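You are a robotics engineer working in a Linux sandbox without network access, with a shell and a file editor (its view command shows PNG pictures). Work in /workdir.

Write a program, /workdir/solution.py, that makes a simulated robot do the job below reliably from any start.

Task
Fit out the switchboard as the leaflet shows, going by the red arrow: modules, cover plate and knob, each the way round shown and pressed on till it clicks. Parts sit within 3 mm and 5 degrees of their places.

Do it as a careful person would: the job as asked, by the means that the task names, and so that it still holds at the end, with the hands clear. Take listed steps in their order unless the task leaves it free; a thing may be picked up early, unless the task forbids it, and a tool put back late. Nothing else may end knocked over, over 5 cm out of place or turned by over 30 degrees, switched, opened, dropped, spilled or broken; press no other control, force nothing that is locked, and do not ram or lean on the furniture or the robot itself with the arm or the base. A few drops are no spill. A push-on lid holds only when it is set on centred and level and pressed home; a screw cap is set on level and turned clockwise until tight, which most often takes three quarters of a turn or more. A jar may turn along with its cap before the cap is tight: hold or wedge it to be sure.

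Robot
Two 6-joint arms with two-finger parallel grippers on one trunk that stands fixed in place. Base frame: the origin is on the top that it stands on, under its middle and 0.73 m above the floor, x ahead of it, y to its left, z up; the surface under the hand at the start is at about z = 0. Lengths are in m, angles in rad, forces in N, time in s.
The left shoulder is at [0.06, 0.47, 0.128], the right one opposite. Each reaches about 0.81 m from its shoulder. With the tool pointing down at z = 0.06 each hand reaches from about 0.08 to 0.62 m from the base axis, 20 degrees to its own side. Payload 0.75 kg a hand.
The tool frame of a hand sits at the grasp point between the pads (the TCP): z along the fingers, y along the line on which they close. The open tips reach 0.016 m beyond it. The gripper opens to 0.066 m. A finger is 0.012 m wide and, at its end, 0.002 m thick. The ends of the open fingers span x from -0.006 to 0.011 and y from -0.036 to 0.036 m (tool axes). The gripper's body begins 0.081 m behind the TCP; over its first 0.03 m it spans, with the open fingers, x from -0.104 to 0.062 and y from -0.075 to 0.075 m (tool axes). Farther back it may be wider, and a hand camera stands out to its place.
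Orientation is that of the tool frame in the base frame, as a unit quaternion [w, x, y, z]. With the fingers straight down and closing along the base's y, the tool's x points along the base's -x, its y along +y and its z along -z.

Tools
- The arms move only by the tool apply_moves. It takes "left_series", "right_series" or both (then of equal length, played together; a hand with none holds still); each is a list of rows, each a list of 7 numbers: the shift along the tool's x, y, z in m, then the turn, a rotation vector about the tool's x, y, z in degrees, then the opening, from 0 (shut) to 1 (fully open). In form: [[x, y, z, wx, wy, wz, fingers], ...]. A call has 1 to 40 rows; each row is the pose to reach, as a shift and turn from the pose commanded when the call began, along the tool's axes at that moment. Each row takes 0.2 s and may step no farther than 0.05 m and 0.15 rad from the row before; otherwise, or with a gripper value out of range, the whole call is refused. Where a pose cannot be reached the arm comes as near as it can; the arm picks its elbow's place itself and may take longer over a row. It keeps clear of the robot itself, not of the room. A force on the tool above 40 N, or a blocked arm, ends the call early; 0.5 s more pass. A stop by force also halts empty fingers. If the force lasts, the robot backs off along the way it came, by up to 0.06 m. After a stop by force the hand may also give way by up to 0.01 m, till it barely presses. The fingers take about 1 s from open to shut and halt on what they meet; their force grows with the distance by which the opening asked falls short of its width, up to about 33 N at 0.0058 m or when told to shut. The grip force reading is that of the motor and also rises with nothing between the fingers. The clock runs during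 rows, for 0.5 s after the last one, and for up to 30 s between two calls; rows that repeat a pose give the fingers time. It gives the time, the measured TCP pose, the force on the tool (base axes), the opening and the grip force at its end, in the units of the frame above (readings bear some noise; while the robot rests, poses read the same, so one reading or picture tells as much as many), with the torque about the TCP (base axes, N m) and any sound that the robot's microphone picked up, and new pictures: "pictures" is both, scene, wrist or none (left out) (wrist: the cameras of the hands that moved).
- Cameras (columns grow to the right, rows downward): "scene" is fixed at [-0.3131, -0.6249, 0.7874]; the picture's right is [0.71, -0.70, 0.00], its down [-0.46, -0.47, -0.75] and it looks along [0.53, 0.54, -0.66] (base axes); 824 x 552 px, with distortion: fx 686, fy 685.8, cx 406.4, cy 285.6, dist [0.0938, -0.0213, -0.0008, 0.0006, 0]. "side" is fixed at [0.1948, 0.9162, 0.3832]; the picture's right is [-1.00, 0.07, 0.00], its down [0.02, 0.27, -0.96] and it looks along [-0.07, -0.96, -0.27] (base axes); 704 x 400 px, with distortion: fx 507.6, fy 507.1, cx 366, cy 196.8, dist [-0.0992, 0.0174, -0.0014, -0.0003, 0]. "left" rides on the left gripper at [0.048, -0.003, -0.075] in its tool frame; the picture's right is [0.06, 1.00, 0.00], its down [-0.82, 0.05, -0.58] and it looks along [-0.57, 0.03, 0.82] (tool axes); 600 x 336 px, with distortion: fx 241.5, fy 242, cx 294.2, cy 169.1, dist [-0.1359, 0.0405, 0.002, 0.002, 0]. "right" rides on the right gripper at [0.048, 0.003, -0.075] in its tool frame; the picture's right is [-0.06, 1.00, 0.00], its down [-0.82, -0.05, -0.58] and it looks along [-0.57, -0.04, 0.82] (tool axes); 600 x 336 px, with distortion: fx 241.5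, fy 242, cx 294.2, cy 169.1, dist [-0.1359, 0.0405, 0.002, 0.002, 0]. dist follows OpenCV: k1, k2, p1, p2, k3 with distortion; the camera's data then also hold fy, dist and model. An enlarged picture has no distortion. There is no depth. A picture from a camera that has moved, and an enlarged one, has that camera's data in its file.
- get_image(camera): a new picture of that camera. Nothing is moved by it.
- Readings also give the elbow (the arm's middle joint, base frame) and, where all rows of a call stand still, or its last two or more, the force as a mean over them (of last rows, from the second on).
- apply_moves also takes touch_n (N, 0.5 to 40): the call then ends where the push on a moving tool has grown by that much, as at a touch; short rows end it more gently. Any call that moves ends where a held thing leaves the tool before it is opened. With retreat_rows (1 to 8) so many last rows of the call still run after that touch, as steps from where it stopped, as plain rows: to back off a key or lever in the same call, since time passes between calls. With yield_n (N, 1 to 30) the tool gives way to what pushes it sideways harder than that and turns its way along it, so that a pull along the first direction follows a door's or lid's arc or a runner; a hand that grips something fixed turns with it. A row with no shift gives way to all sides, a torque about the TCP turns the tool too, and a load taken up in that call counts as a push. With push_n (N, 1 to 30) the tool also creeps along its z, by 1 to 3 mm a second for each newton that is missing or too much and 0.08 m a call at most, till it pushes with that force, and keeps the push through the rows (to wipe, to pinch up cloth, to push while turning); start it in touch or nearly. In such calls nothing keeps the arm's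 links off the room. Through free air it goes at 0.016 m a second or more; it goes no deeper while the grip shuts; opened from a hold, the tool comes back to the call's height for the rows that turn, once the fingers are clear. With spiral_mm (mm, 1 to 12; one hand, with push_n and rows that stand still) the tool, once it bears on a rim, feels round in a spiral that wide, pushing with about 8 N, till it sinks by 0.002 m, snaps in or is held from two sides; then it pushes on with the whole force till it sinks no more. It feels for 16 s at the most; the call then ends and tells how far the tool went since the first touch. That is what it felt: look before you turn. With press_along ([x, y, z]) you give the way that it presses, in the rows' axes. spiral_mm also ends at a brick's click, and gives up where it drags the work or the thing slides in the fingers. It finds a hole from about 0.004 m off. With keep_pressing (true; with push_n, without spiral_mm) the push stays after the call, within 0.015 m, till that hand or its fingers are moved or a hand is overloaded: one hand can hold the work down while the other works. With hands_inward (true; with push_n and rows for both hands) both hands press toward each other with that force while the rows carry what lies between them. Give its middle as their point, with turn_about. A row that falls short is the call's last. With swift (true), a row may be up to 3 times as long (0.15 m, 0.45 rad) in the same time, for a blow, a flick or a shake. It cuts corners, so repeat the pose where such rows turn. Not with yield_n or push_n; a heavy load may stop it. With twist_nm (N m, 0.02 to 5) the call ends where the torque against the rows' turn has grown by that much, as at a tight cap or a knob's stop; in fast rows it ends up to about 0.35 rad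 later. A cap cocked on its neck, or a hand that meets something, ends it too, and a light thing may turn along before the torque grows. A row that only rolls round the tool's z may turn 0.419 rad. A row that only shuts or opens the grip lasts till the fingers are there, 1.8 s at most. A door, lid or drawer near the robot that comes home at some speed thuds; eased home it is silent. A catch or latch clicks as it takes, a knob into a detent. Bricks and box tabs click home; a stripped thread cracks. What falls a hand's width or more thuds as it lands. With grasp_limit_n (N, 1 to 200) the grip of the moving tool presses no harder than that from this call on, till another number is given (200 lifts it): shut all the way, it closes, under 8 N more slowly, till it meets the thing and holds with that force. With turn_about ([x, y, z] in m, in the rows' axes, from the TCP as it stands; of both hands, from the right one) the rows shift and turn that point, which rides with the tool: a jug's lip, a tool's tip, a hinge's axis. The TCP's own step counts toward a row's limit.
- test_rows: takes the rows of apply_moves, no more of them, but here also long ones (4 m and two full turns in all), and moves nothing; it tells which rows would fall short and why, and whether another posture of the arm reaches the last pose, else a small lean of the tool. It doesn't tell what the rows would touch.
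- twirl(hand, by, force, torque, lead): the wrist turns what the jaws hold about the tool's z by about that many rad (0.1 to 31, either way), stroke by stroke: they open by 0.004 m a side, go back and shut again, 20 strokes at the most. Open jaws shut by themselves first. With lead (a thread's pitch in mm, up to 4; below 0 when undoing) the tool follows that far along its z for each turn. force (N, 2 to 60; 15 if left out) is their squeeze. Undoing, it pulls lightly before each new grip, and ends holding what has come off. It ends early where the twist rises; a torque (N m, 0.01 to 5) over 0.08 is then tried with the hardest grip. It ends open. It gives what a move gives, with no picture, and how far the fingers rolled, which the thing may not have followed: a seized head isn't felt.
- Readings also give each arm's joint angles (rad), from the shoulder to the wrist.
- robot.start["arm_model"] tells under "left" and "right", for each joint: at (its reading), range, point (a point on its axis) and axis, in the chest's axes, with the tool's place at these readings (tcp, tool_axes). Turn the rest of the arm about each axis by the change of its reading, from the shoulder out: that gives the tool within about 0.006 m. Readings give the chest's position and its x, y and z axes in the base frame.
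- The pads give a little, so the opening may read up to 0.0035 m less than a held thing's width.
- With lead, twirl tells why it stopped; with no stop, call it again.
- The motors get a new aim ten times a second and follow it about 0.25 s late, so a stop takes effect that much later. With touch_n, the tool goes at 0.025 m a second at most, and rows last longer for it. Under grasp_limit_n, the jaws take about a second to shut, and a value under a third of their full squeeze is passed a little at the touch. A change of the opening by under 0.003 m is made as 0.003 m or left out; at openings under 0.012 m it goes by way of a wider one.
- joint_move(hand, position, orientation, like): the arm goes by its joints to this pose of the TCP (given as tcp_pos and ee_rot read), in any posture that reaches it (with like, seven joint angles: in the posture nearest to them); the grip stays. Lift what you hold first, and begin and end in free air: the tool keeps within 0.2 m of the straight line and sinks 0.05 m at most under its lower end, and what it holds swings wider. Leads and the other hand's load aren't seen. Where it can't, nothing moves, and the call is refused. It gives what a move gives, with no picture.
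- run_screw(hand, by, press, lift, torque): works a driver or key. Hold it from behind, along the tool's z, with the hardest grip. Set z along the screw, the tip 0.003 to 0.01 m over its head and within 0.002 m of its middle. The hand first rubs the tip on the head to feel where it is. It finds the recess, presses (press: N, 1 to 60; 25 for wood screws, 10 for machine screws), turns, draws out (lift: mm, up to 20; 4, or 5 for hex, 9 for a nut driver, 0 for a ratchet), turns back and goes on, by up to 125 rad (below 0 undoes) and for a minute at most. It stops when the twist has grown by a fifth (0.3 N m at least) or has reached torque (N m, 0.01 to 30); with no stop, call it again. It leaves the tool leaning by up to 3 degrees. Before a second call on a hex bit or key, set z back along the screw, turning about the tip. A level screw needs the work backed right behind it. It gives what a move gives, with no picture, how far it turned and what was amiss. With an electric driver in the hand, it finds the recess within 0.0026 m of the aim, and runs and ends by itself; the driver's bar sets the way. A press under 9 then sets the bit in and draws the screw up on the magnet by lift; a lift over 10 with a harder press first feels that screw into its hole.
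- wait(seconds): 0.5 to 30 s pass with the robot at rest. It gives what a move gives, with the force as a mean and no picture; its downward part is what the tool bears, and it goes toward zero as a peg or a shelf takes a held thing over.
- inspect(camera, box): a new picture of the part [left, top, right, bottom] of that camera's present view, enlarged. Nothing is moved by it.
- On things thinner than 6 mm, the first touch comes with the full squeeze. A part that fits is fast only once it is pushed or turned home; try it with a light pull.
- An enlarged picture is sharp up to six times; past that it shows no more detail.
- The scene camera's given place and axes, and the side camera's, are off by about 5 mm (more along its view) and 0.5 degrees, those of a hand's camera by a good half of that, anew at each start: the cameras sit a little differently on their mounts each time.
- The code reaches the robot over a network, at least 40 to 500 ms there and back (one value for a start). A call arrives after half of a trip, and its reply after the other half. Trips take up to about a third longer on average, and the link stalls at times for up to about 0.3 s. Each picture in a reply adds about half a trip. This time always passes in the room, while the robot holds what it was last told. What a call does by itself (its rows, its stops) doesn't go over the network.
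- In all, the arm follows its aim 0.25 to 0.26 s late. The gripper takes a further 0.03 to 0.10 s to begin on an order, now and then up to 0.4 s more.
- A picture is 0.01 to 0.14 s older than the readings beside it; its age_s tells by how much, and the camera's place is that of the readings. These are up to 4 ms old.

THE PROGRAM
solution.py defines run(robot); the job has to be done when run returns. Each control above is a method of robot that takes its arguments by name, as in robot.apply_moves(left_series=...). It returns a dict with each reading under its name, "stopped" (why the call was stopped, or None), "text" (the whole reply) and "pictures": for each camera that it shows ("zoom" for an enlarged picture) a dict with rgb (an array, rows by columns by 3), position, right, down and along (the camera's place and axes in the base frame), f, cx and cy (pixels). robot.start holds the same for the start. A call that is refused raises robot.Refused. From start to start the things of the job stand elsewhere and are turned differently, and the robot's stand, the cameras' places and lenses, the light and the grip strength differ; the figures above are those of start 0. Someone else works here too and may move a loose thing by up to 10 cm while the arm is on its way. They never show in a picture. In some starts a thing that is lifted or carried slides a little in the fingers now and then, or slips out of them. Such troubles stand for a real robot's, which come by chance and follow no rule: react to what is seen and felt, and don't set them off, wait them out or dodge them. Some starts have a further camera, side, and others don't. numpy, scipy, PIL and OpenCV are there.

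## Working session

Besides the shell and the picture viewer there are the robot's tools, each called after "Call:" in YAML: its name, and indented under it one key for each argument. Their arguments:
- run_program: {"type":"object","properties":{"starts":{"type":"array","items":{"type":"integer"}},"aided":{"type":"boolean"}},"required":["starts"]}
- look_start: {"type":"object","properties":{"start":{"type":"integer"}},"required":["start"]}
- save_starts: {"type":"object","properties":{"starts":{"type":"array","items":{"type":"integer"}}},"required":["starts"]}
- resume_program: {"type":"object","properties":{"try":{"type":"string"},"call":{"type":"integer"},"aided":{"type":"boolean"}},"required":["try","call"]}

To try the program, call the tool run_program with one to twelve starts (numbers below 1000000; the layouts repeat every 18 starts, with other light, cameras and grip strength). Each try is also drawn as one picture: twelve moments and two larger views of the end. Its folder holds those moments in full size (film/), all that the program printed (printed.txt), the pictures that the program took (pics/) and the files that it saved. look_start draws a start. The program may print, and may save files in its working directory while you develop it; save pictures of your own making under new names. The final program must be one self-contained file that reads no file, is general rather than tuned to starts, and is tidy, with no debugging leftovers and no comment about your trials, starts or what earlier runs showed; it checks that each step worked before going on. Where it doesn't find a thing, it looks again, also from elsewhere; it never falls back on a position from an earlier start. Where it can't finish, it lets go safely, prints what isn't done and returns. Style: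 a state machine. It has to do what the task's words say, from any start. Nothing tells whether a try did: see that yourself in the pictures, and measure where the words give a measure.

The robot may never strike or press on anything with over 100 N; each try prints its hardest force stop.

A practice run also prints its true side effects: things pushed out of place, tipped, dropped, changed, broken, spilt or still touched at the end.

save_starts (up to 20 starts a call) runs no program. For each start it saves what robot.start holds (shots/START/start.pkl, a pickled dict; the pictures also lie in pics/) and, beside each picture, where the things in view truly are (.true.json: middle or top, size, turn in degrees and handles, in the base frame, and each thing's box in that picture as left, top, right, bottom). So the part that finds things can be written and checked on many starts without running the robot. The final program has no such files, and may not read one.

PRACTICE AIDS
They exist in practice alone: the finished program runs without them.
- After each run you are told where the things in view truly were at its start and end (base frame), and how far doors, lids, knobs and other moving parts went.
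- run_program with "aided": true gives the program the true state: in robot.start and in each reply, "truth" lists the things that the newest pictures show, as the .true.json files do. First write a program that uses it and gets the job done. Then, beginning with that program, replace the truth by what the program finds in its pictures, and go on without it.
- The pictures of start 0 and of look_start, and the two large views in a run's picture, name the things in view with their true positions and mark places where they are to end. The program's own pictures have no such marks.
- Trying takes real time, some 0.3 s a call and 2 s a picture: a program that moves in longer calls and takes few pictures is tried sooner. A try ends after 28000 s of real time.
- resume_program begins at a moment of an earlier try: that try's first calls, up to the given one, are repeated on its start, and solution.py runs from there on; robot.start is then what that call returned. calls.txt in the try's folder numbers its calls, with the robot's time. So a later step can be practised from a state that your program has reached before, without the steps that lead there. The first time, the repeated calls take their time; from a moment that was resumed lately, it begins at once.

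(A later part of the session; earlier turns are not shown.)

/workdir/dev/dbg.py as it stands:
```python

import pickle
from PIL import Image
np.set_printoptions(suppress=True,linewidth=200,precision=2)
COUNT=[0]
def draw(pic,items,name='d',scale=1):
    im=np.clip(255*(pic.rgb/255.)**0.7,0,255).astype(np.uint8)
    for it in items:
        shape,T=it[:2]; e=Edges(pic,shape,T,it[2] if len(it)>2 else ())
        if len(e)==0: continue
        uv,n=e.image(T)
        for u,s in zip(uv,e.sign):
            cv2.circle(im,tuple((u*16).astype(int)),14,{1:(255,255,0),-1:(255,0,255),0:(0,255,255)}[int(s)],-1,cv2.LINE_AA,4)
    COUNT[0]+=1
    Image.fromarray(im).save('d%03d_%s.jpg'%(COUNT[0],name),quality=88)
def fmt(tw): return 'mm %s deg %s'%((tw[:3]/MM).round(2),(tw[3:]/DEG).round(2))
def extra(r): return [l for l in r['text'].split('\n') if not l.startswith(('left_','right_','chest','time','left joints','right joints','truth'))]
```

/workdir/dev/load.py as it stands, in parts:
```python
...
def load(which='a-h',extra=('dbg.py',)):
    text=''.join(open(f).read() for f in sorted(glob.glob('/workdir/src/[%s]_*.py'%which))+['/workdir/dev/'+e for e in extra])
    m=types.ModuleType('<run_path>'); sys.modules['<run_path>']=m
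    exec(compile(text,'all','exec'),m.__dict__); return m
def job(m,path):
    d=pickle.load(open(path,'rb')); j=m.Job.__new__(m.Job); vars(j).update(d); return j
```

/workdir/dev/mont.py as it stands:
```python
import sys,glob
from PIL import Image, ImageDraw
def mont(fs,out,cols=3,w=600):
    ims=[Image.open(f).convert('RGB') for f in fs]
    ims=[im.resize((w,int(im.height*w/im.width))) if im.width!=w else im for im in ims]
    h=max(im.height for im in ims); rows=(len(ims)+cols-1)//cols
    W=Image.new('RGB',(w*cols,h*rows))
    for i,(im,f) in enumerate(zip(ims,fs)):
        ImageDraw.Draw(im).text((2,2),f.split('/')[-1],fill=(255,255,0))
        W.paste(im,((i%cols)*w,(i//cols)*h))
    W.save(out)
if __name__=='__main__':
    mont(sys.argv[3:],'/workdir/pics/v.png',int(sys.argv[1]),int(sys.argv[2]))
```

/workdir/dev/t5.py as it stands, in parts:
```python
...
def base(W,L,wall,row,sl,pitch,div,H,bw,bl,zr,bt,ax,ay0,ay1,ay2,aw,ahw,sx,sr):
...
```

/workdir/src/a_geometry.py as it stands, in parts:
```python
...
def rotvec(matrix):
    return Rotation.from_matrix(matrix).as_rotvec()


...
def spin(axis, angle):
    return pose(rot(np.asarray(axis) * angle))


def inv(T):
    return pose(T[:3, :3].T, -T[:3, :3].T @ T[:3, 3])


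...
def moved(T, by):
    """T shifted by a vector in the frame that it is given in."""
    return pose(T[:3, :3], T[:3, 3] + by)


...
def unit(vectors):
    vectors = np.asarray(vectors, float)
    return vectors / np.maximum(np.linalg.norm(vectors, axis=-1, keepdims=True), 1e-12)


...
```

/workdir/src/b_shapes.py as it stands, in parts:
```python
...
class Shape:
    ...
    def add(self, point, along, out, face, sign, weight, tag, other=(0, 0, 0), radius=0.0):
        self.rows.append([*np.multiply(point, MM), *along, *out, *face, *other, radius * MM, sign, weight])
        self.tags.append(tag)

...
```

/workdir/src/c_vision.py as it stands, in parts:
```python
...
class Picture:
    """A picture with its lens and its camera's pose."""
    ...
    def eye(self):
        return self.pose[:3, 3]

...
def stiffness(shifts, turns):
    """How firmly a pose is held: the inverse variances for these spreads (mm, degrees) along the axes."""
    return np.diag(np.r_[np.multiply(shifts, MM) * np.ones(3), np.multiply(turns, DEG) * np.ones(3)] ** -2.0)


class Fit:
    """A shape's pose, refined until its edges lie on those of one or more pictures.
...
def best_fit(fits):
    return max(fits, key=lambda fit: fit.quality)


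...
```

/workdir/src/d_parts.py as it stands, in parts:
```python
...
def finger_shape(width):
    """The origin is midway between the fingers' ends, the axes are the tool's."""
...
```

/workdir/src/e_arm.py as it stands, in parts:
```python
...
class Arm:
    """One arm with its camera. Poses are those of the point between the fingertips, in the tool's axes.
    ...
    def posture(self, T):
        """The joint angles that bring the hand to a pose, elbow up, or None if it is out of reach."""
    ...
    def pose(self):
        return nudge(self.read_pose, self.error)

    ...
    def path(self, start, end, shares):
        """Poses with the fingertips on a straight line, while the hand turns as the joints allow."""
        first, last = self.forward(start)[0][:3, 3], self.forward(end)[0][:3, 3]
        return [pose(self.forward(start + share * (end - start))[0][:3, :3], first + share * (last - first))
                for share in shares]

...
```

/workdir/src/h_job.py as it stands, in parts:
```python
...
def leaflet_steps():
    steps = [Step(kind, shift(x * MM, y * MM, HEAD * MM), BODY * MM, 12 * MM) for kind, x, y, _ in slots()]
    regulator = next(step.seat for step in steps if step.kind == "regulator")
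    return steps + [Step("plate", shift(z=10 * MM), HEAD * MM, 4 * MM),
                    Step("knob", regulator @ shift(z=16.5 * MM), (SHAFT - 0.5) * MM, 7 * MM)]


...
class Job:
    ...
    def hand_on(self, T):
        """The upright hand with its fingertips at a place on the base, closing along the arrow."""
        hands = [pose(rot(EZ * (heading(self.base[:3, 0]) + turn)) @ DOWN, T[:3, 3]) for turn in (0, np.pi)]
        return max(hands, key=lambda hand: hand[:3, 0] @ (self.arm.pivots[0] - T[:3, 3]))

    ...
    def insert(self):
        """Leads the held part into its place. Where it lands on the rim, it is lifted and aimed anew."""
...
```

View /workdir/pics/v.png

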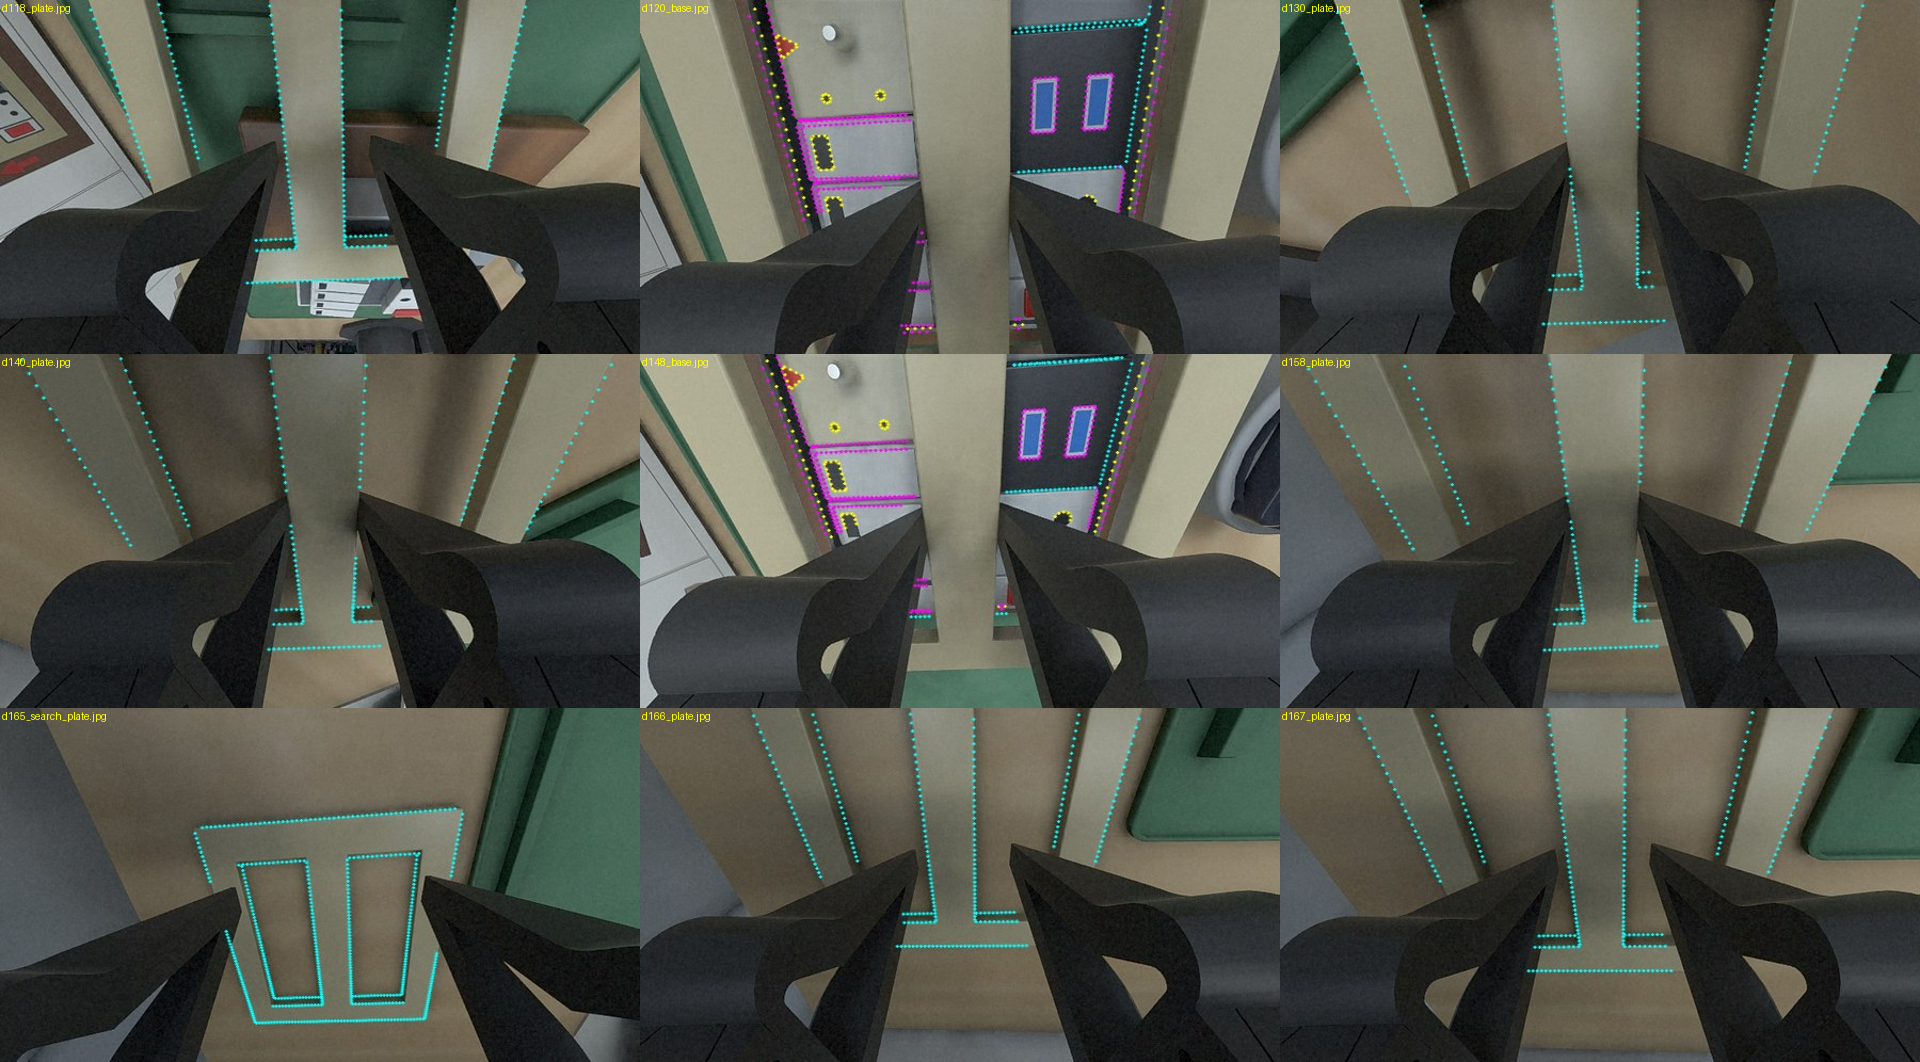

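```bash
cd /workdir; R=runs/027_start11; ls $R | grep -v '^d[0-9]' | tr '\n' ' '; ls $R/pics | head -5; ls $R/pics | wc -l; grep -n "plan \|push\|off \|^[a-z]" $R/trace.txt | sed -n 1,140p | cut -c1-130; cat dev/load.py
```

```text
calls.txt film film.png job0043.pkl job0060.pkl job0091.pkl job0110.pkl job0120.pkl job0128.pkl job0143.pkl job0174.pkl job0193.pkl job0209.pkl job0240.pkl job0259.pkl job0276.pkl job0299.pkl job0318.pkl job0337.pkl job0342.pkl job0364.pkl job0380.pkl job0436.pkl job0455.pkl job0471.pkl job0502.pkl job0520.pkl job0537.pkl job0560.pkl job0579.pkl job0597.pkl job0628.pkl job0644.pkl job0663.pkl job0668.pkl job0690.pkl job0724.pkl job0740.pkl job0767.pkl job0786.pkl job0806.pkl job0811.pkl job0833.pkl job0844.pkl job1064.pkl job1078.pkl job1098.pkl job1298.pkl job1315.pkl job1334.pkl job1337.pkl job1355.pkl job1358.pkl job1376.pkl job1379.pkl job1397.pkl job1400.pkl job1419.pkl job1422.pkl job1441.pkl job1444.pkl job1462.pkl lost0364.pkl lost0690.pkl lost0833.pkl pics printed.txt solution.py trace.txt 000_left.json
000_left.png
000_right.json
000_right.png
000_scene.json
566
1:get_ready switch call 0 t 0
2:find_base switch call 6 t 7
17:approach switch call 43 t 75
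18:   plan left 0.1s seat w45/58 z[0.0 0.0 -1.0] x[-0.0 1.0 -0.0]
20:grasp switch call 49 t 79
21:   plan left 0.3s seat w45/58 z[0.0 0.0 -1.0] x[-0.0 1.0 0.0]
28:insert switch call 60 t 86
38:press switch call 91 t 114
40:   off [0.1 -0.2 1.4 -0.6 -0.1 0.2]
43:   push 2 [-0.1 1.6 -0.2] [-4.0 9.0 6.0]
44:   push 7 [-0.0 1.5 -0.4] [-3.0 8.0 11.0]
45:   push 12 [0.2 1.5 -0.6] [-2.0 5.0 16.0]
47:   push 16 [0.0 2.1 -1.4] [-2.0 6.0 20.0]
48:   push 0 [0.2 2.0 -1.2] [-3.0 8.0 6.0]
50:   off [0.1 0.0 0.2 -0.6 -0.1 0.1]
51:approach switch call 110 t 127
52:   plan left 0.1s seat w45/58 z[0.0 0.0 -1.0] x[-0.0 1.0 -0.0]
54:grasp switch call 116 t 131
55:   plan left 0.3s seat w45/58 z[0.0 0.0 -1.0] x[-0.0 1.0 0.0]
58:approach switch call 120 t 132
59:   plan left 0.1s seat w45/58 z[-0.0 -0.0 -1.0] x[-0.0 1.0 0.0]
62:approach switch call 128 t 136
63:   plan left 0.1s seat w45/58 z[-0.01 -0.0 -1.0] x[-0.1 1.0 0.0]
65:grasp switch call 133 t 139
66:   plan left 0.4s seat w45/58 z[0.0 0.0 -1.0] x[-0.1 1.0 0.0]
73:insert switch call 143 t 146
83:press switch call 174 t 178
85:   off [0.1 -0.1 1.3 -0.8 -0.1 0.1]
88:   push 2 [-0.5 0.5 -0.0] [-0.0 -0.0 5.0]
89:   push 7 [-0.4 0.2 -0.2] [0.0 0.0 11.0]
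90:   push 12 [-0.6 0.2 -0.5] [-1.0 3.0 14.0]
92:   push 16 [-0.8 0.6 -1.2] [-1.0 3.0 19.0]
93:   push 0 [-0.7 0.6 -1.1] [-1.0 4.0 4.0]
95:   off [0.0 -0.0 0.1 -0.7 -0.1 0.3]
96:approach switch call 193 t 193
97:   plan left 0.1s seat w45/58 z[0.0 0.0 -1.0] x[-0.0 1.0 -0.0]
99:grasp switch call 199 t 197
100:   plan left 0.3s seat w45/58 z[0.0 0.0 -1.0] x[-0.0 1.0 0.0]
107:insert switch call 209 t 205
117:press switch call 240 t 238
119:   off [0.1 0.0 1.3 -0.8 -0.1 0.0]
122:   push 2 [-0.5 0.1 0.1] [-1.0 1.0 4.0]
123:   push 7 [-0.7 0.1 -0.2] [-1.0 3.0 9.0]
124:   push 12 [-0.6 0.1 -0.4] [-1.0 2.0 14.0]
126:   push 16 [-0.8 0.2 -1.3] [-0.0 -0.0 21.0]
127:   push 0 [-0.8 0.2 -1.1] [-2.0 4.0 5.0]
129:   off [0.0 -0.1 0.1 -0.8 -0.2 0.2]
130:approach switch call 259 t 252
131:   plan left 0.1s seat w45/58 z[0.0 0.0 -1.0] x[-0.0 1.0 0.0]
133:grasp switch call 265 t 257
134:   plan left 0.4s seat w45/58 z[0.0 0.0 -1.0] x[-0.0 1.0 0.0]
141:insert switch call 276 t 264
149:press switch call 299 t 290
151:   off [0.0 -0.1 1.3 -0.5 -0.3 -0.7]
154:   push 2 [0.4 0.0 -0.4] [-1.0 3.0 4.0]
155:   push 7 [0.7 -0.4 -0.7] [1.0 -1.0 13.0]
156:   push 12 [0.7 -0.4 -0.8] [1.0 -1.0 16.0]
158:   push 16 [0.4 -0.1 -1.3] [1.0 -3.0 20.0]
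159:   push 0 [0.5 -0.1 -1.1] [-1.0 1.0 4.0]
161:   off [0.0 -0.1 0.1 -0.5 -0.2 -0.6]
162:approach regulator call 318 t 306
163:   plan left 0.1s seat w45/58 z[0.0 0.0 -1.0] x[-0.0 1.0 0.0]
165:grasp regulator call 324 t 310
166:   plan left 0.4s seat w45/58 z[0.0 0.0 -1.0] x[-0.0 1.0 0.0]
173:insert regulator call 337 t 319
178:recover regulator call 342 t 324
180:lose regulator call 345 t 326
187:approach regulator call 364 t 358
188:   plan left 0.1s seat w45/58 z[0.0 0.0 -1.0] x[-0.0 1.0 -0.0]
191:grasp regulator call 370 t 368
192:   plan left 0.3s seat w45/58 z[0.0 0.0 -1.0] x[-0.0 1.0 0.0]
199:insert regulator call 380 t 375
216:press regulator call 436 t 433
218:   off [0.3 0.0 1.5 0.3 -0.0 0.2]
221:   push 2 [-0.6 -0.7 0.1] [0.0 -2.0 4.0]
222:   push 7 [-0.7 -0.7 -0.1] [-3.0 8.0 6.0]
223:   push 12 [-0.7 -0.7 -0.3] [-2.0 6.0 12.0]
225:   push 16 [-0.6 -0.6 -0.9] [-1.0 2.0 19.0]
226:   push 0 [-0.6 -0.0 -0.7] [-2.0 5.0 0.0]
228:   off [0.1 0.1 0.1 0.3 -0.0 0.2]
229:approach indicator call 455 t 449
230:   plan left 0.1s seat w45/58 z[0.0 0.0 -1.0] x[-0.0 1.0 -0.0]
232:grasp indicator call 461 t 454
233:   plan left 0.4s seat w45/58 z[0.0 0.0 -1.0] x[-0.0 1.0 0.0]
240:insert indicator call 471 t 461
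250:press indicator call 502 t 492
252:   off [-0.2 -0.1 1.2 0.4 0.2 1.4]
255:   push 2 [0.3 -0.0 -0.4] [0.0 -0.0 6.0]
256:   push 7 [0.4 -0.2 -0.6] [-1.0 1.0 12.0]
258:   push 12 [0.6 -0.3 -1.3] [-0.0 1.0 18.0]
259:   push 0 [0.5 -0.2 -1.2] [-1.0 4.0 3.0]
261:   off [0.1 -0.2 -0.1 0.3 0.1 1.3]
262:approach socket call 520 t 507
263:   plan left 0.1s seat w45/58 z[0.0 0.0 -1.0] x[-0.0 1.0 -0.0]
265:grasp socket call 526 t 510
266:   plan left 0.3s seat w45/58 z[0.0 0.0 -1.0] x[-0.0 1.0 0.0]
273:insert socket call 537 t 518
281:press socket call 560 t 540
283:   off [-0.3 -0.1 1.0 -0.0 -0.0 0.3]
286:   push 2 [0.7 0.5 0.1] [0.0 1.0 6.0]
287:   push 7 [0.7 0.5 -0.1] [-0.0 2.0 9.0]
288:   push 12 [0.8 0.6 -0.3] [-0.0 1.0 15.0]
290:   push 16 [0.5 0.9 -1.2] [0.0 -0.0 21.0]
291:   push 0 [0.5 0.9 -1.1] [0.0 0.0 7.0]
293:   off [-0.0 -0.1 -0.2 -0.1 -0.0 0.5]
294:approach charger call 579 t 555
295:   plan right 0.1s seat w45/58 z[0.0 0.0 -1.0] x[0.0 -1.0 0.0]
297:grasp charger call 586 t 563
298:   plan right 0.4s seat w45/58 z[0.0 0.0 -1.0] x[-0.0 -1.0 0.0]
305:insert charger call 597 t 570
315:press charger call 628 t 603
317:   off [0.2 0.3 0.8 0.5 -0.4 0.6]
321:   push 2 [-0.0 1.9 7.6] [-1.0 -1.0 17.0]
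322:   push 0 [-0.0 1.9 7.7] [-1.0 -3.0 12.0]
324:   off [-0.1 0.2 -0.5 0.3 -0.4 0.3]
325:approach blank call 644 t 616
326:   plan left 0.1s seat w45/58 z[0.0 0.0 -1.0] x[-0.0 1.0 -0.0]
328:grasp blank call 651 t 624
329:   plan left 0.4s seat w45/58 z[0.0 0.0 -1.0] x[-0.0 1.0 0.0]
336:insert blank call 663 t 631
341:recover blank call 668 t 637
343:lose blank call 671 t 640
350:approach blank call 690 t 666
351:   plan left 0.2s bench [360.2 440.1 31.4] y0 t0 w21/35 z[-0.6 -0.08 -0.8] x[0.8 0.1 -0.6]
353:grasp blank call 695 t 676
354:   plan left 0.5s bench [420.2 510.1 31.4] y30 t0 w21/35 z[-0.34 -0.02 -0.94] x[-0.9 -0.1 0.3]
361:set_down blank call 709 t 686
364:approach blank call 724 t 703
365:   plan left 0.1s seat w45/58 z[0.01 -0.01 -1.0] x[-0.9 -0.5 -0.0]
367:grasp blank call 730 t 708
368:   plan left 0.4s seat w45/58 z[0.0 0.0 -1.0] x[-0.8 -0.6 0.0]
375:insert blank call 740 t 715
384:press blank call 767 t 744
386:   off [-0.2 0.3 1.0 -1.4 -0.2 -0.1]
389:   push 2 [0.2 0.9 0.2] [0.0 -1.0 5.0]
390:   push 7 [0.2 0.5 -0.1] [0.0 -0.0 12.0]
391:   push 12 [0.1 0.6 -0.3] [0.0 -0.0 16.0]
393:   push 16 [0.4 0.9 -0.8] [0.0 -1.0 19.0]
394:   push 0 [0.5 0.8 -0.7] [-0.0 3.0 5.0]
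396:   off [0.0 0.1 -0.6 -1.0 -0.2 -0.0]
import sys,types,pickle,glob,numpy as np
def load(which='a-h',extra=('dbg.py',)):
    text=''.join(open(f).read() for f in sorted(glob.glob('/workdir/src/[%s]_*.py'%which))+['/workdir/dev/'+e for e in extra])
    m=types.ModuleType('<run_path>'); sys.modules['<run_path>']=m
    exec(compile(text,'all','exec'),m.__dict__); return m
def job(m,path):
    d=pickle.load(open(path,'rb')); j=m.Job.__new__(m.Job); vars(j).update(d); return j
```

```bash
cd /workdir; cat > dev/t30.py <<'E'
import sys; sys.path.insert(0,'/workdir/dev')
from load import *
m=load()
for r in sorted(glob.glob('/workdir/runs/02[0-7]_*')):
    js=sorted(glob.glob(r+'/job*.pkl'))
    if not js: continue
    try: j=job(m,js[0])
    except Exception as e: print(r,e); continue
    out=[]
    for a in j.arms:
        M=m.inv(a.mount)
        out.append('%s %s'%((M[:3,3]*1000).round(1),np.round(m.rotvec(M[:3,:3])/m.DEG,1)))
    print(r[14:],*out,sep=' | ')
E
python3 dev/t30.py; ls runs/027_start11/pics | head -16
```

```text
023_start0 | [ 42.    0.1 -89.2] [-28.2 -26.2  83.7] | [ 43.3   4.  -90.5] [-26.6 -28.6  90.2]
023_start2 | [ 43.7  -4.6 -89.6] [-28.2 -26.2  83.7] | [ 49.8   6.  -92.2] [-26.6 -28.6  90. ]
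023_start5 | [ 42.3  -3.7 -89.3] [-28.4 -26.2  83.7] | [ 42.7  -0.8 -87.8] [-26.5 -28.5  90.4]
024_start0 | [ 42.    0.1 -89.2] [-28.2 -26.2  83.7] | [ 43.3   4.  -90.5] [-26.6 -28.6  90.2]
024_start12 | [ 41.8  -7.7 -92. ] [-28.  -26.3  83.8] | [ 39.1   3.7 -89.4] [-27.  -28.6  90.5]
024_start16 | [ 42.5  -3.6 -95.4] [-28.4 -26.4  83.3] | [ 47.2   3.4 -92.7] [-26.8 -28.7  90.3]
024_start2 | [ 43.7  -4.6 -89.6] [-28.2 -26.2  83.7] | [ 49.8   6.  -92.2] [-26.6 -28.6  90. ]
024_start5 | [ 42.3  -3.7 -89.3] [-28.4 -26.2  83.7] | [ 42.7  -0.8 -87.8] [-26.5 -28.5  90.4]
024_start9 | [ 42.6  -3.6 -92.6] [-28.3 -26.4  83.5] | [ 47.8   2.9 -98.5] [-26.9 -28.8  90.3]
026_start1 | [ 42.4  -3.5 -88.7] [-28.1 -26.1  83.6] | [ 42.4   2.9 -89.6] [-26.7 -28.7  90.1]
026_start10 | [ 46.7  -3.6 -91.8] [-28.1 -26.3  83.6] | [ 45.3   3.6 -95.3] [-27.  -28.7  90.4]
026_start14 | [ 40.8   0.2 -85.4] [-28.4 -26.3  83.5] | [ 47.8   4.5 -93.4] [-26.6 -28.5  90.2]
026_start4 | [ 43.   -4.4 -90.7] [-28.4 -26.4  83.7] | [ 40.3   1.9 -84.9] [-26.9 -28.6  90.4]
026_start7 | [ 39.4  -3.6 -87. ] [-28.4 -26.3  83.8] | [ 43.9   5.4 -93.2] [-26.8 -28.6  90.3]
026_start9 | [ 42.6  -3.6 -92.6] [-28.3 -26.4  83.5] | [ 47.8   2.9 -98.5] [-26.9 -28.8  90.3]
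027_start1 | [ 42.4  -3.5 -88.7] [-28.1 -26.1  83.6] | [ 42.4   2.9 -89.6] [-26.7 -28.7  90.1]
027_start11 | [ 41.3  -4.1 -91.6] [-28.2 -26.4  83.9] | [ 42.8   2.6 -81.8] [-26.8 -28.4  90.1]
027_start13 | [ 42.3  -3.9 -88.5] [-28.1 -26.3  83.3] | [ 43.2   2.5 -93.1] [-26.7 -28.7  90.5]
027_start15 | [ 43.3  -3.1 -90.7] [-28.  -26.1  83.5] | [ 49.    2.9 -93.8] [-26.5 -28.7  90.1]
027_start17 | [ 42.9  -2.  -89.2] [-28.3 -26.2  83.6] | [ 46.9   4.2 -92.4] [-26.9 -28.5  90.4]
027_start8 | [ 42.1  -5.1 -88.9] [-28.4 -26.5  83.5] | [ 45.9   3.5 -89.8] [-27.  -28.6  90.2]
000_left.json
000_left.png
000_right.json
000_right.png
000_scene.json
000_scene.png
000_side.json
000_side.png
003_zoom.json
003_zoom.png
007_zoom.json
007_zoom.png
009_zoom.json
009_zoom.png
011_zoom.json
011_zoom.png
```

```bash
cd /workdir; head -12 runs/027_start11/calls.txt | cut -c1-200; cat runs/027_start11/pics/007_zoom.json; cat runs/027_start11/pics/003_zoom.json; ls runs/027_start11/pics | sed -n 9,30p; ls dev; ls shots | head -50 | tr '\n' ' '
```

```text
1 2.3 s apply_moves
2 3.5 s apply_moves
3 3.7 s inspect
4 4.9 s apply_moves
5 5.9 s apply_moves
6 6.0 s inspect
7 7.1 s apply_moves
8 7.2 s inspect
9 8.7 s apply_moves
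10 8.8 s inspect
11 9.0 s test_rows
12 12.8 s apply_moves
{"position": [0.3364, -0.466, 0.299], "right": [0.0613, 0.9981, -0.0007], "down": [0.8217, -0.0501, 0.5678], "along": [0.5667, -0.0353, -0.8232], "f": 520.9, "cx": 302.9, "cy": 169.1, "age_s": 0.027}{"position": [0.337, 0.4668, 0.3023], "right": [-0.061, 0.9982, -0.0014], "down": [0.8234, 0.0511, 0.5652], "along": [0.5642, 0.0333, -0.825], "f": 521.5, "cx": 299.3, "cy": 169.1, "age_s": 0.044}003_zoom.json
003_zoom.png
007_zoom.json
007_zoom.png
009_zoom.json
009_zoom.png
011_zoom.json
011_zoom.png
016_zoom.json
016_zoom.png
021_zoom.json
021_zoom.png
027_zoom.json
027_zoom.png
032_zoom.json
032_zoom.png
035_zoom.json
035_zoom.png
037_zoom.json
037_zoom.png
040_zoom.json
040_zoom.png
R_hand.pkl
R_scene.pkl
base0.py
basefits.pkl
build.py
calib.py
dbg.py
e1.py
ed.py
exp_first.py
kin0.py
knobs.pkl
load.py
mont.py
resume.py
src_v1
src_v2
t1.py
t10.py
t11.py
t12.py
t13.py
t14.py
t15.py
t16.py
t17.py
t18.py
t19.py
t2.py
t20.py
t21.py
t22.py
t23.py
t24.py
t25.py
t3.py
t30.py
t4.py
t5.py
t6.py
t7.py
t8.py
t9.py
t_off.py
tr.sh
trace.py
util.py
x1.py
x2.py
x3.py
0 1 10 11 12 13 14 15 16 17 2 3 4 5 6 7 8 9 
```

```bash
cd /workdir; cat > dev/t31.py <<'E'
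import sys,json,os; sys.path.insert(0,'/workdir/dev')
from load import *
from PIL import Image
m=load(); np_=np
st=pickle.load(open('/workdir/shots/0/start.pkl','rb'))
class R: start=st
NOM={s:m.Arm(R,s).mount for s in ('left','right')}
def pic(path):
    d=json.load(open(path+'.json')); d['rgb']=np.array(Image.open(path+'.png').convert('RGB')); return m.Picture(d)
def finger_pics(r):
    out=[]
    for f in sorted(glob.glob(r+'/pics/0[01]*_zoom.json'))[:2]:
        p=pic(f[:-5]); side='left' if p.eye[1]>0 else 'right'; out.append((side,p,p.pose@NOM[side]))
    return out
if __name__=='__main__':
    os.makedirs('/tmp/f',exist_ok=True); os.chdir('/tmp/f'); os.system('rm -f /tmp/f/*')
    for r in sys.argv[1:]:
        for side,p,hand in finger_pics('/workdir/runs/'+r):
            shape=m.finger_shape(0.066)
            fit=m.Fit([p],shape,hand,m.stiffness(3,0.4),(5,4,3,2,1.5,1,0.6,0.5))
            M=m.inv(fit.pose)@p.pose
            print(r,side,'q%.2f'%fit.quality,(M[:3,3]*1000).round(1))
            m.draw(p,[(shape,fit.pose)],r+side)
E
python3 dev/t31.py 027_start11 024_start9 026_start4; python3 dev/mont.py 2 950 /tmp/f/*.jpg
```

```text
027_start11 left q1.00 [ 41.3  -4.1 -91.5]
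027_start11 right q0.65 [ 42.9   2.5 -81.7]
024_start9 left q0.99 [ 42.5  -3.6 -92.4]
024_start9 right q0.99 [ 47.6   2.9 -98.4]
026_start4 left q0.99 [ 43.   -4.4 -90.5]
026_start4 right q0.99 [ 40.2   2.  -84.7]
```

View /workdir/pics/v.png

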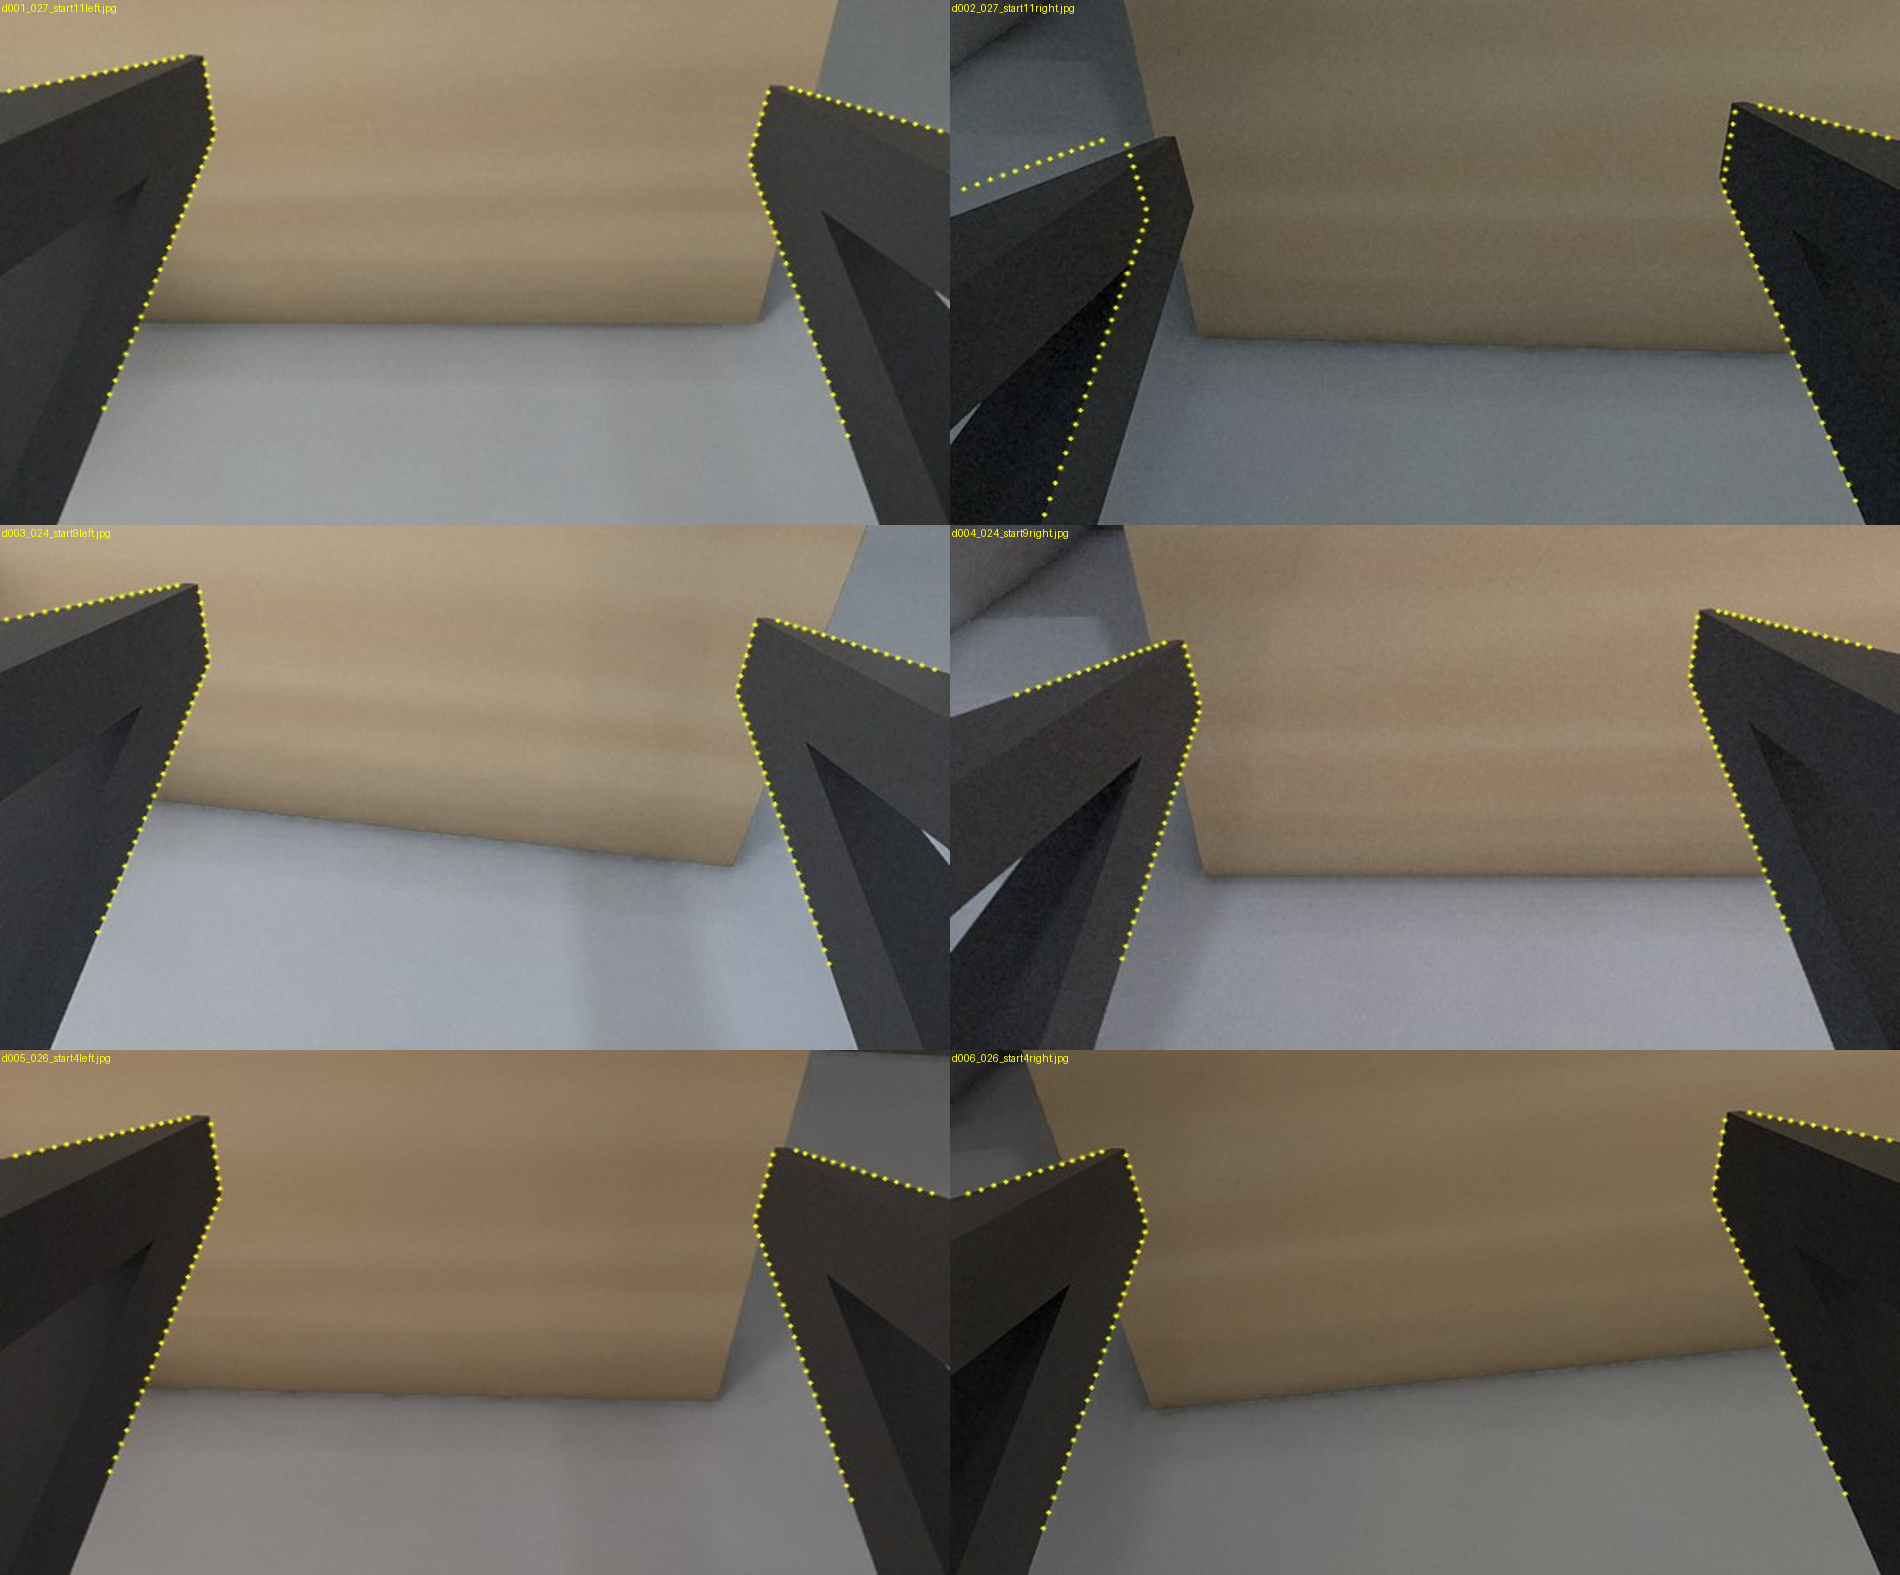

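```bash
cd /workdir; cat > dev/t32.py <<'E'
import sys; sys.path.insert(0,'/workdir/dev')
from t31 import *
import itertools,time
seen=set(); rng=np.random.default_rng(0)
for r in sorted(glob.glob('/workdir/runs/0[12]*'))[::-1]:
    s=r.split('_')[-1]
    if s in seen: continue
    try: fp=finger_pics(r)
    except Exception as e: continue
    if len(fp)<2 or any(abs(p.eye[1])<0.4 or p.eye[0]<0 for _,p,_ in fp): continue
    seen.add(s)
    for side,p,hand in fp:
        shape=m.finger_shape(0.066); out=[]; t=time.time()
        for trial in range(7):
            h=m.moved(hand,p.pose[:3,:3]@(rng.normal(size=3)*[2,2,3]*1e-3)*(trial>0))
            fits=[m.Fit([p],shape,m.moved(h,p.pose[:3,:3]@np.array(o)*1e-3),m.stiffness(5,0.4),(4,3,2,1.5,1,0.6,0.5)) for o in itertools.product((0,4,-4),(0,),(0,7,-7))]
            fit=m.best_fit(fits); M=m.inv(fit.pose)@p.pose
            out.append((fit.quality,*(M[:3,3]*1000)))
        out=np.array(out)
        print(r[14:],side,'q%.2f'%out[:,0].min(),out[0,1:].round(1),np.ptp(out[:,1:],axis=0).round(1),'%.2fs'%((time.time()-t)/7))
E
python3 dev/t32.py
```

```text
027_start8 left q0.99 [ 42.1  -5.1 -88.9] [0. 0. 0.] 0.21s
027_start8 right q0.99 [ 45.9   3.5 -89.8] [0. 0. 0.] 0.18s
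027_start17 left q0.99 [ 43.   -2.1 -89.1] [0. 0. 0.] 0.16s
027_start17 right q1.00 [ 47.    4.  -92.4] [0. 0. 0.] 0.14s
027_start15 left q0.99 [ 43.3  -3.  -90.7] [0. 0. 0.] 0.15s
027_start15 right q0.99 [ 49.    2.9 -93.8] [0. 0. 0.] 0.14s
027_start13 left q1.00 [ 42.3  -4.  -88.6] [0. 0. 0.] 0.20s
027_start13 right q0.99 [ 43.3   2.4 -93.2] [0. 0. 0.] 0.19s
027_start11 left q1.00 [ 41.3  -4.1 -91.5] [0. 0. 0.] 0.21s
027_start11 right q0.99 [ 46.9   0.6 -90. ] [0. 0. 0.] 0.18s
027_start1 left q0.99 [ 42.4  -3.5 -88.6] [0. 0. 0.] 0.18s
027_start1 right q0.99 [ 42.4   2.9 -89.6] [0. 0. 0.] 0.20s
026_start9 left q0.60 [ 42.6  -3.6 -92.4] [0.7 0.3 4.3] 0.19s
026_start9 right q0.70 [ 47.6   2.9 -98.4] [ 4.2  3.3 11. ] 0.20s
026_start7 left q0.99 [ 39.4  -3.6 -87.1] [0. 0. 0.] 0.19s
026_start7 right q1.00 [ 44.    5.4 -93.3] [0. 0. 0.] 0.18s
026_start4 left q0.99 [ 43.   -4.4 -90.5] [0. 0. 0.] 0.18s
026_start4 right q0.99 [ 40.2   2.  -84.7] [0. 0. 0.] 0.17s
026_start14 left q0.99 [ 40.9   0.2 -85.4] [0. 0. 0.] 0.20s
026_start14 right q0.99 [ 47.8   4.5 -93.5] [0. 0. 0.] 0.15s
026_start10 left q1.00 [ 46.7  -3.6 -91.8] [0. 0. 0.] 0.18s
026_start10 right q0.99 [ 45.3   3.6 -95.3] [0. 0. 0.] 0.17s
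025_start3 left q1.00 [ 45.3  -3.2 -93.4] [0. 0. 0.] 0.14s
025_start3 right q1.00 [ 43.7   2.7 -91.9] [0. 0. 0.] 0.17s
024_start5 left q0.99 [ 42.4  -3.7 -89.4] [0. 0. 0.] 0.15s
024_start5 right q0.99 [ 42.8  -0.9 -87.9] [0. 0. 0.] 0.17s
024_start2 left q0.99 [ 43.9  -4.6 -89.7] [0. 0. 0.] 0.18s
024_start2 right q1.00 [ 49.9   6.  -92.3] [0. 0. 0.] 0.15s
024_start16 left q0.99 [ 42.5  -3.5 -95.2] [0. 0. 0.] 0.14s
024_start16 right q0.52 [ 47.1   3.5 -92.5] [3.7 2.9 8.3] 0.14s
024_start12 left q0.62 [ 40.7  -8.7 -88.2] [1.2 1.2 3.6] 0.14s
024_start12 right q0.99 [ 39.1   3.8 -89.3] [0. 0. 0.] 0.15s
024_start0 left q0.99 [ 42.    0.1 -89.2] [0. 0. 0.] 0.18s
024_start0 right q0.99 [ 43.3   4.  -90.5] [0. 0. 0.] 0.21s
019_start6 left q1.00 [ 49.4  -4.7 -96. ] [0. 0. 0.] 0.17s
019_start6 right q1.00 [ 43.    1.8 -92.2] [0. 0. 0.] 0.20s
```

```bash
cd /workdir; sed -i 's/itertools.product((0,4,-4),(0,),(0,7,-7))/itertools.product((0,4,-4,8,-8),(0,5,-5),(0,6,-6,12,-12))/; s/range(7)/range(5)/; s/\/7))/\/5))/' dev/t32.py; python3 dev/t32.py | awk '{print $1,$2,$3,$(NF-3),$(NF-2),$(NF-1),$NF}' | sort -k3 | head -8; cat dev/ed.py
```

```text
024_start16 left q0.99 [0. 0. 0.] 1.30s
027_start11 right q0.99 [0. 0. 0.] 1.34s
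027_start17 left q0.99 [0. 0. 0.] 1.35s
024_start5 left q0.99 [0. 0. 0.] 1.36s
027_start15 left q0.99 [0. 0. 0.] 1.39s
024_start2 left q0.99 [0. 0. 0.] 1.50s
024_start5 right q0.99 [0. 0. 0.] 1.51s
026_start10 right q0.99 [0. 0. 0.] 1.51s
def sub(f,a,b,n=1):
    f=f if '/' in f else __import__('glob').glob('/workdir/src/%s_*.py'%f)[0]
    s=open(f).read(); assert s.count(a)>=1,(f,a); assert n==0 or s.count(a)==1,('many',f,a); open(f,'w').write(s.replace(a,b))
def between(f,a,b,new):
    f=f if '/' in f else __import__('glob').glob('/workdir/src/%s_*.py'%f)[0]
    s=open(f).read(); i=s.index(a); j=s.index(b,i) if b else len(s); open(f,'w').write(s[:i]+new+s[j:])
```

```bash
cd /workdir; cat > dev/t33.py <<'E'
import sys; sys.path.insert(0,'/workdir/dev')
from load import *
m=load(); j=job(m,'/workdir/runs/027_start17/'+sorted(f for f in __import__('os').listdir('/workdir/runs/027_start17') if f.startswith('job'))[0])
for st in m.leaflet_steps():
    seat=j.base@st.seat; out=[]
    for a in j.arms:
        j.arm=a
        for lean in (0,10,-10):
            h=m.moved(j.hand_on(seat)@m.spin(m.EY,lean*m.DEG),[0,0,st.entry+0.025+0.034-0.01]); o=m.unit((h[:3,3]-a.pivots[0])*[1,1,0])
            k=next(k for k in range(0,500,5) if a.posture(m.moved(h,o*k*1e-3)) is None); out.append(k)
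    print(st.kind,out)
E
python3 dev/t33.py; grep -n -B12 -A12 "out of reach" runs/027_start17/trace.txt | cut -c1-170
```

```text
switch [115, 80, 150, 0, 0, 35]
switch [95, 60, 130, 20, 0, 55]
switch [75, 40, 110, 40, 10, 75]
switch [50, 20, 90, 65, 30, 100]
regulator [20, 0, 55, 95, 60, 130]
indicator [135, 100, 175, 15, 0, 50]
socket [105, 70, 140, 45, 15, 85]
charger [60, 25, 95, 90, 55, 130]
blank [25, 0, 65, 125, 90, 160]
plate [75, 40, 115, 65, 30, 100]
knob [15, 0, 50, 90, 60, 125]
415-   grip 0.0 43.9
416-insert blank call 749 t 715
417-   see 118 base q0.75 v0.31 [-0.6 -0.2 -0.4] [-0.2 -0.2 0.2]
418-   descend 1.0 [0.6 -1.2 10.5] [-0.4 -0.1 0.1] F[1.0 -3.0 3.0]
419-   see 119 blank q0.76 v0.83 [0.2 -0.1 -0.4] [0.2 0.2 -0.7]
420-   see 120 blank q0.70 v0.81 [-0.1 0.7 -0.0] [-1.9 -1.8 0.4]
421-   see 121 blank q0.75 v0.80 [-0.7 0.9 0.8] [-5.7 -1.8 0.7]
422-   see 122 blank q0.65 v0.81 [-0.1 2.0 0.2] [-8.9 -2.1 0.2]
423-   see 123 blank q0.76 v0.75 [0.2 -6.9 -4.1] [-0.9 -0.2 -0.5]
424-   see 124 blank q0.66 v0.76 [0.0 -1.9 0.4] [-5.6 -0.3 -1.3]
425-   see 125 blank q0.86 v0.71 [0.7 -7.0 -2.2] [0.1 0.2 -0.4]
426-   see 126 base q0.74 v0.28 [0.1 0.0 0.3] [-0.2 0.1 0.1]
427:TROUBLE a pose is out of reach ['insert:1722', 'descend:790', 'lead:784', 'reach:730']
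428-   truth [148.0 -51.0 86.0] y-90 t0
429-recover blank call 761 t 730
430-set_down blank call 763 t 732
431-   see 127 blank q0.88 v0.72 [2.8 2.1 8.7] [-0.1 0.0 0.8]
432-   see 128 blank q0.84 v0.79 [2.6 1.8 7.4] [2.1 -3.5 0.6]
433-   see 129 blank q0.88 v0.66 [2.5 2.3 7.3] [-1.7 2.6 1.0]
434-   see 130 blank q0.83 v0.80 [3.1 2.2 8.2] [-1.8 3.4 0.4]
435-   see 131 blank q0.92 v0.72 [2.0 2.3 5.3] [0.4 -0.9 1.2]
436-   see 132 blank q0.90 v0.84 [1.8 2.0 6.7] [-0.3 0.0 0.1]
437-   see 133 blank q0.89 v0.73 [1.3 1.0 4.7] [6.0 -9.1 1.4]
438-   settle [-0.0 -0.4 -0.3] [4.0 -2.0 -3.0]
439-   grip 59.0 58.9
```

```bash
cd /workdir; R=runs/027_start17; python3 dev/mont.py 3 640 $R/d119_*.jpg $R/d123_*.jpg $R/d125_*.jpg $R/d126_*.jpg $R/d127_*.jpg $R/d131_*.jpg; sed -n 439,480p $R/trace.txt | cut -c1-150
```

```text
   grip 59.0 58.9
approach blank call 777 t 749
   plan left 0.2s seat w45/58 z[0.0 -0.0 -1.0] x[-0.9 -0.5 -0.0]
   blocked by robot
   search 134 blank [364.0 439.0 4.0] p1 n1 0s 
dismiss blank call 789 t 758
   search 135 blank [290.0 -120.0 2.0] p1 n7 1s 0.65 [385.9 -126.1 12.4] y-14 t125
approach blank call 809 t 779
   plan right 0.4s bench [372.8 -432.8 10.4] y30 t83 w45/58 z[0.16 -0.12 -0.98] x[1.0 -0.1 0.2]
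   search 136 blank [398.0 -126.0 1.0] p1 n8 1s 
dismiss blank call 819 t 789
   search 137 blank [160.0 -240.0 2.0] p1 n7 1s 0.62 [240.9 -183.8 6.2] y-86 t136
approach blank call 835 t 813
   plan right 0.6s None
   plan left 0.1s None
   search 138 blank [236.0 -193.0 -6.0] p1 n8 1s 0.62 [232.1 -187.9 20.1] y-89 t147 | 0.58 [233.7 -167.8 26.3] y-89 t5
grasp blank call 840 t 818
   blocked by robot
   blocked by robot
   blocked by robot
   blocked by robot
   blocked by robot
   blocked by robot
   blocked by robot
   blocked by robot
   blocked by robot
   plan right 3.5s bench [372.8 -432.8 10.4] y30 t83 w35/49 z[0.05 -0.5 -0.86] x[-0.1 -0.9 0.5]
   settle [0.4 0.1 -1.5] [3.0 6.0 -1.0]
   see 139 blank q0.36 v1.00 [2.8 5.6 -3.2] [-0.8 -4.4 2.1]
approach blank call 853 t 824
   plan right 0.5s bench [372.8 -432.8 10.4] y30 t83 w35/49 z[0.05 -0.5 -0.86] x[0.1 0.9 -0.5]
   search 140 blank [231.0 -196.0 13.0] p1 n8 1s 0.62 [198.8 -200.5 25.4] y0 t16
grasp blank call 860 t 831
   plan right 0.2s None
TROUBLE there is no way to take the blank ['grasp:1645']
   truth [357.0 440.0 11.0] y-149 t83
recover blank call 861 t 832
   grip 66.0 66.0
approach blank call 864 t 834
   plan left 0.0s None
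   plan right 0.3s None
   blocked by robot
```

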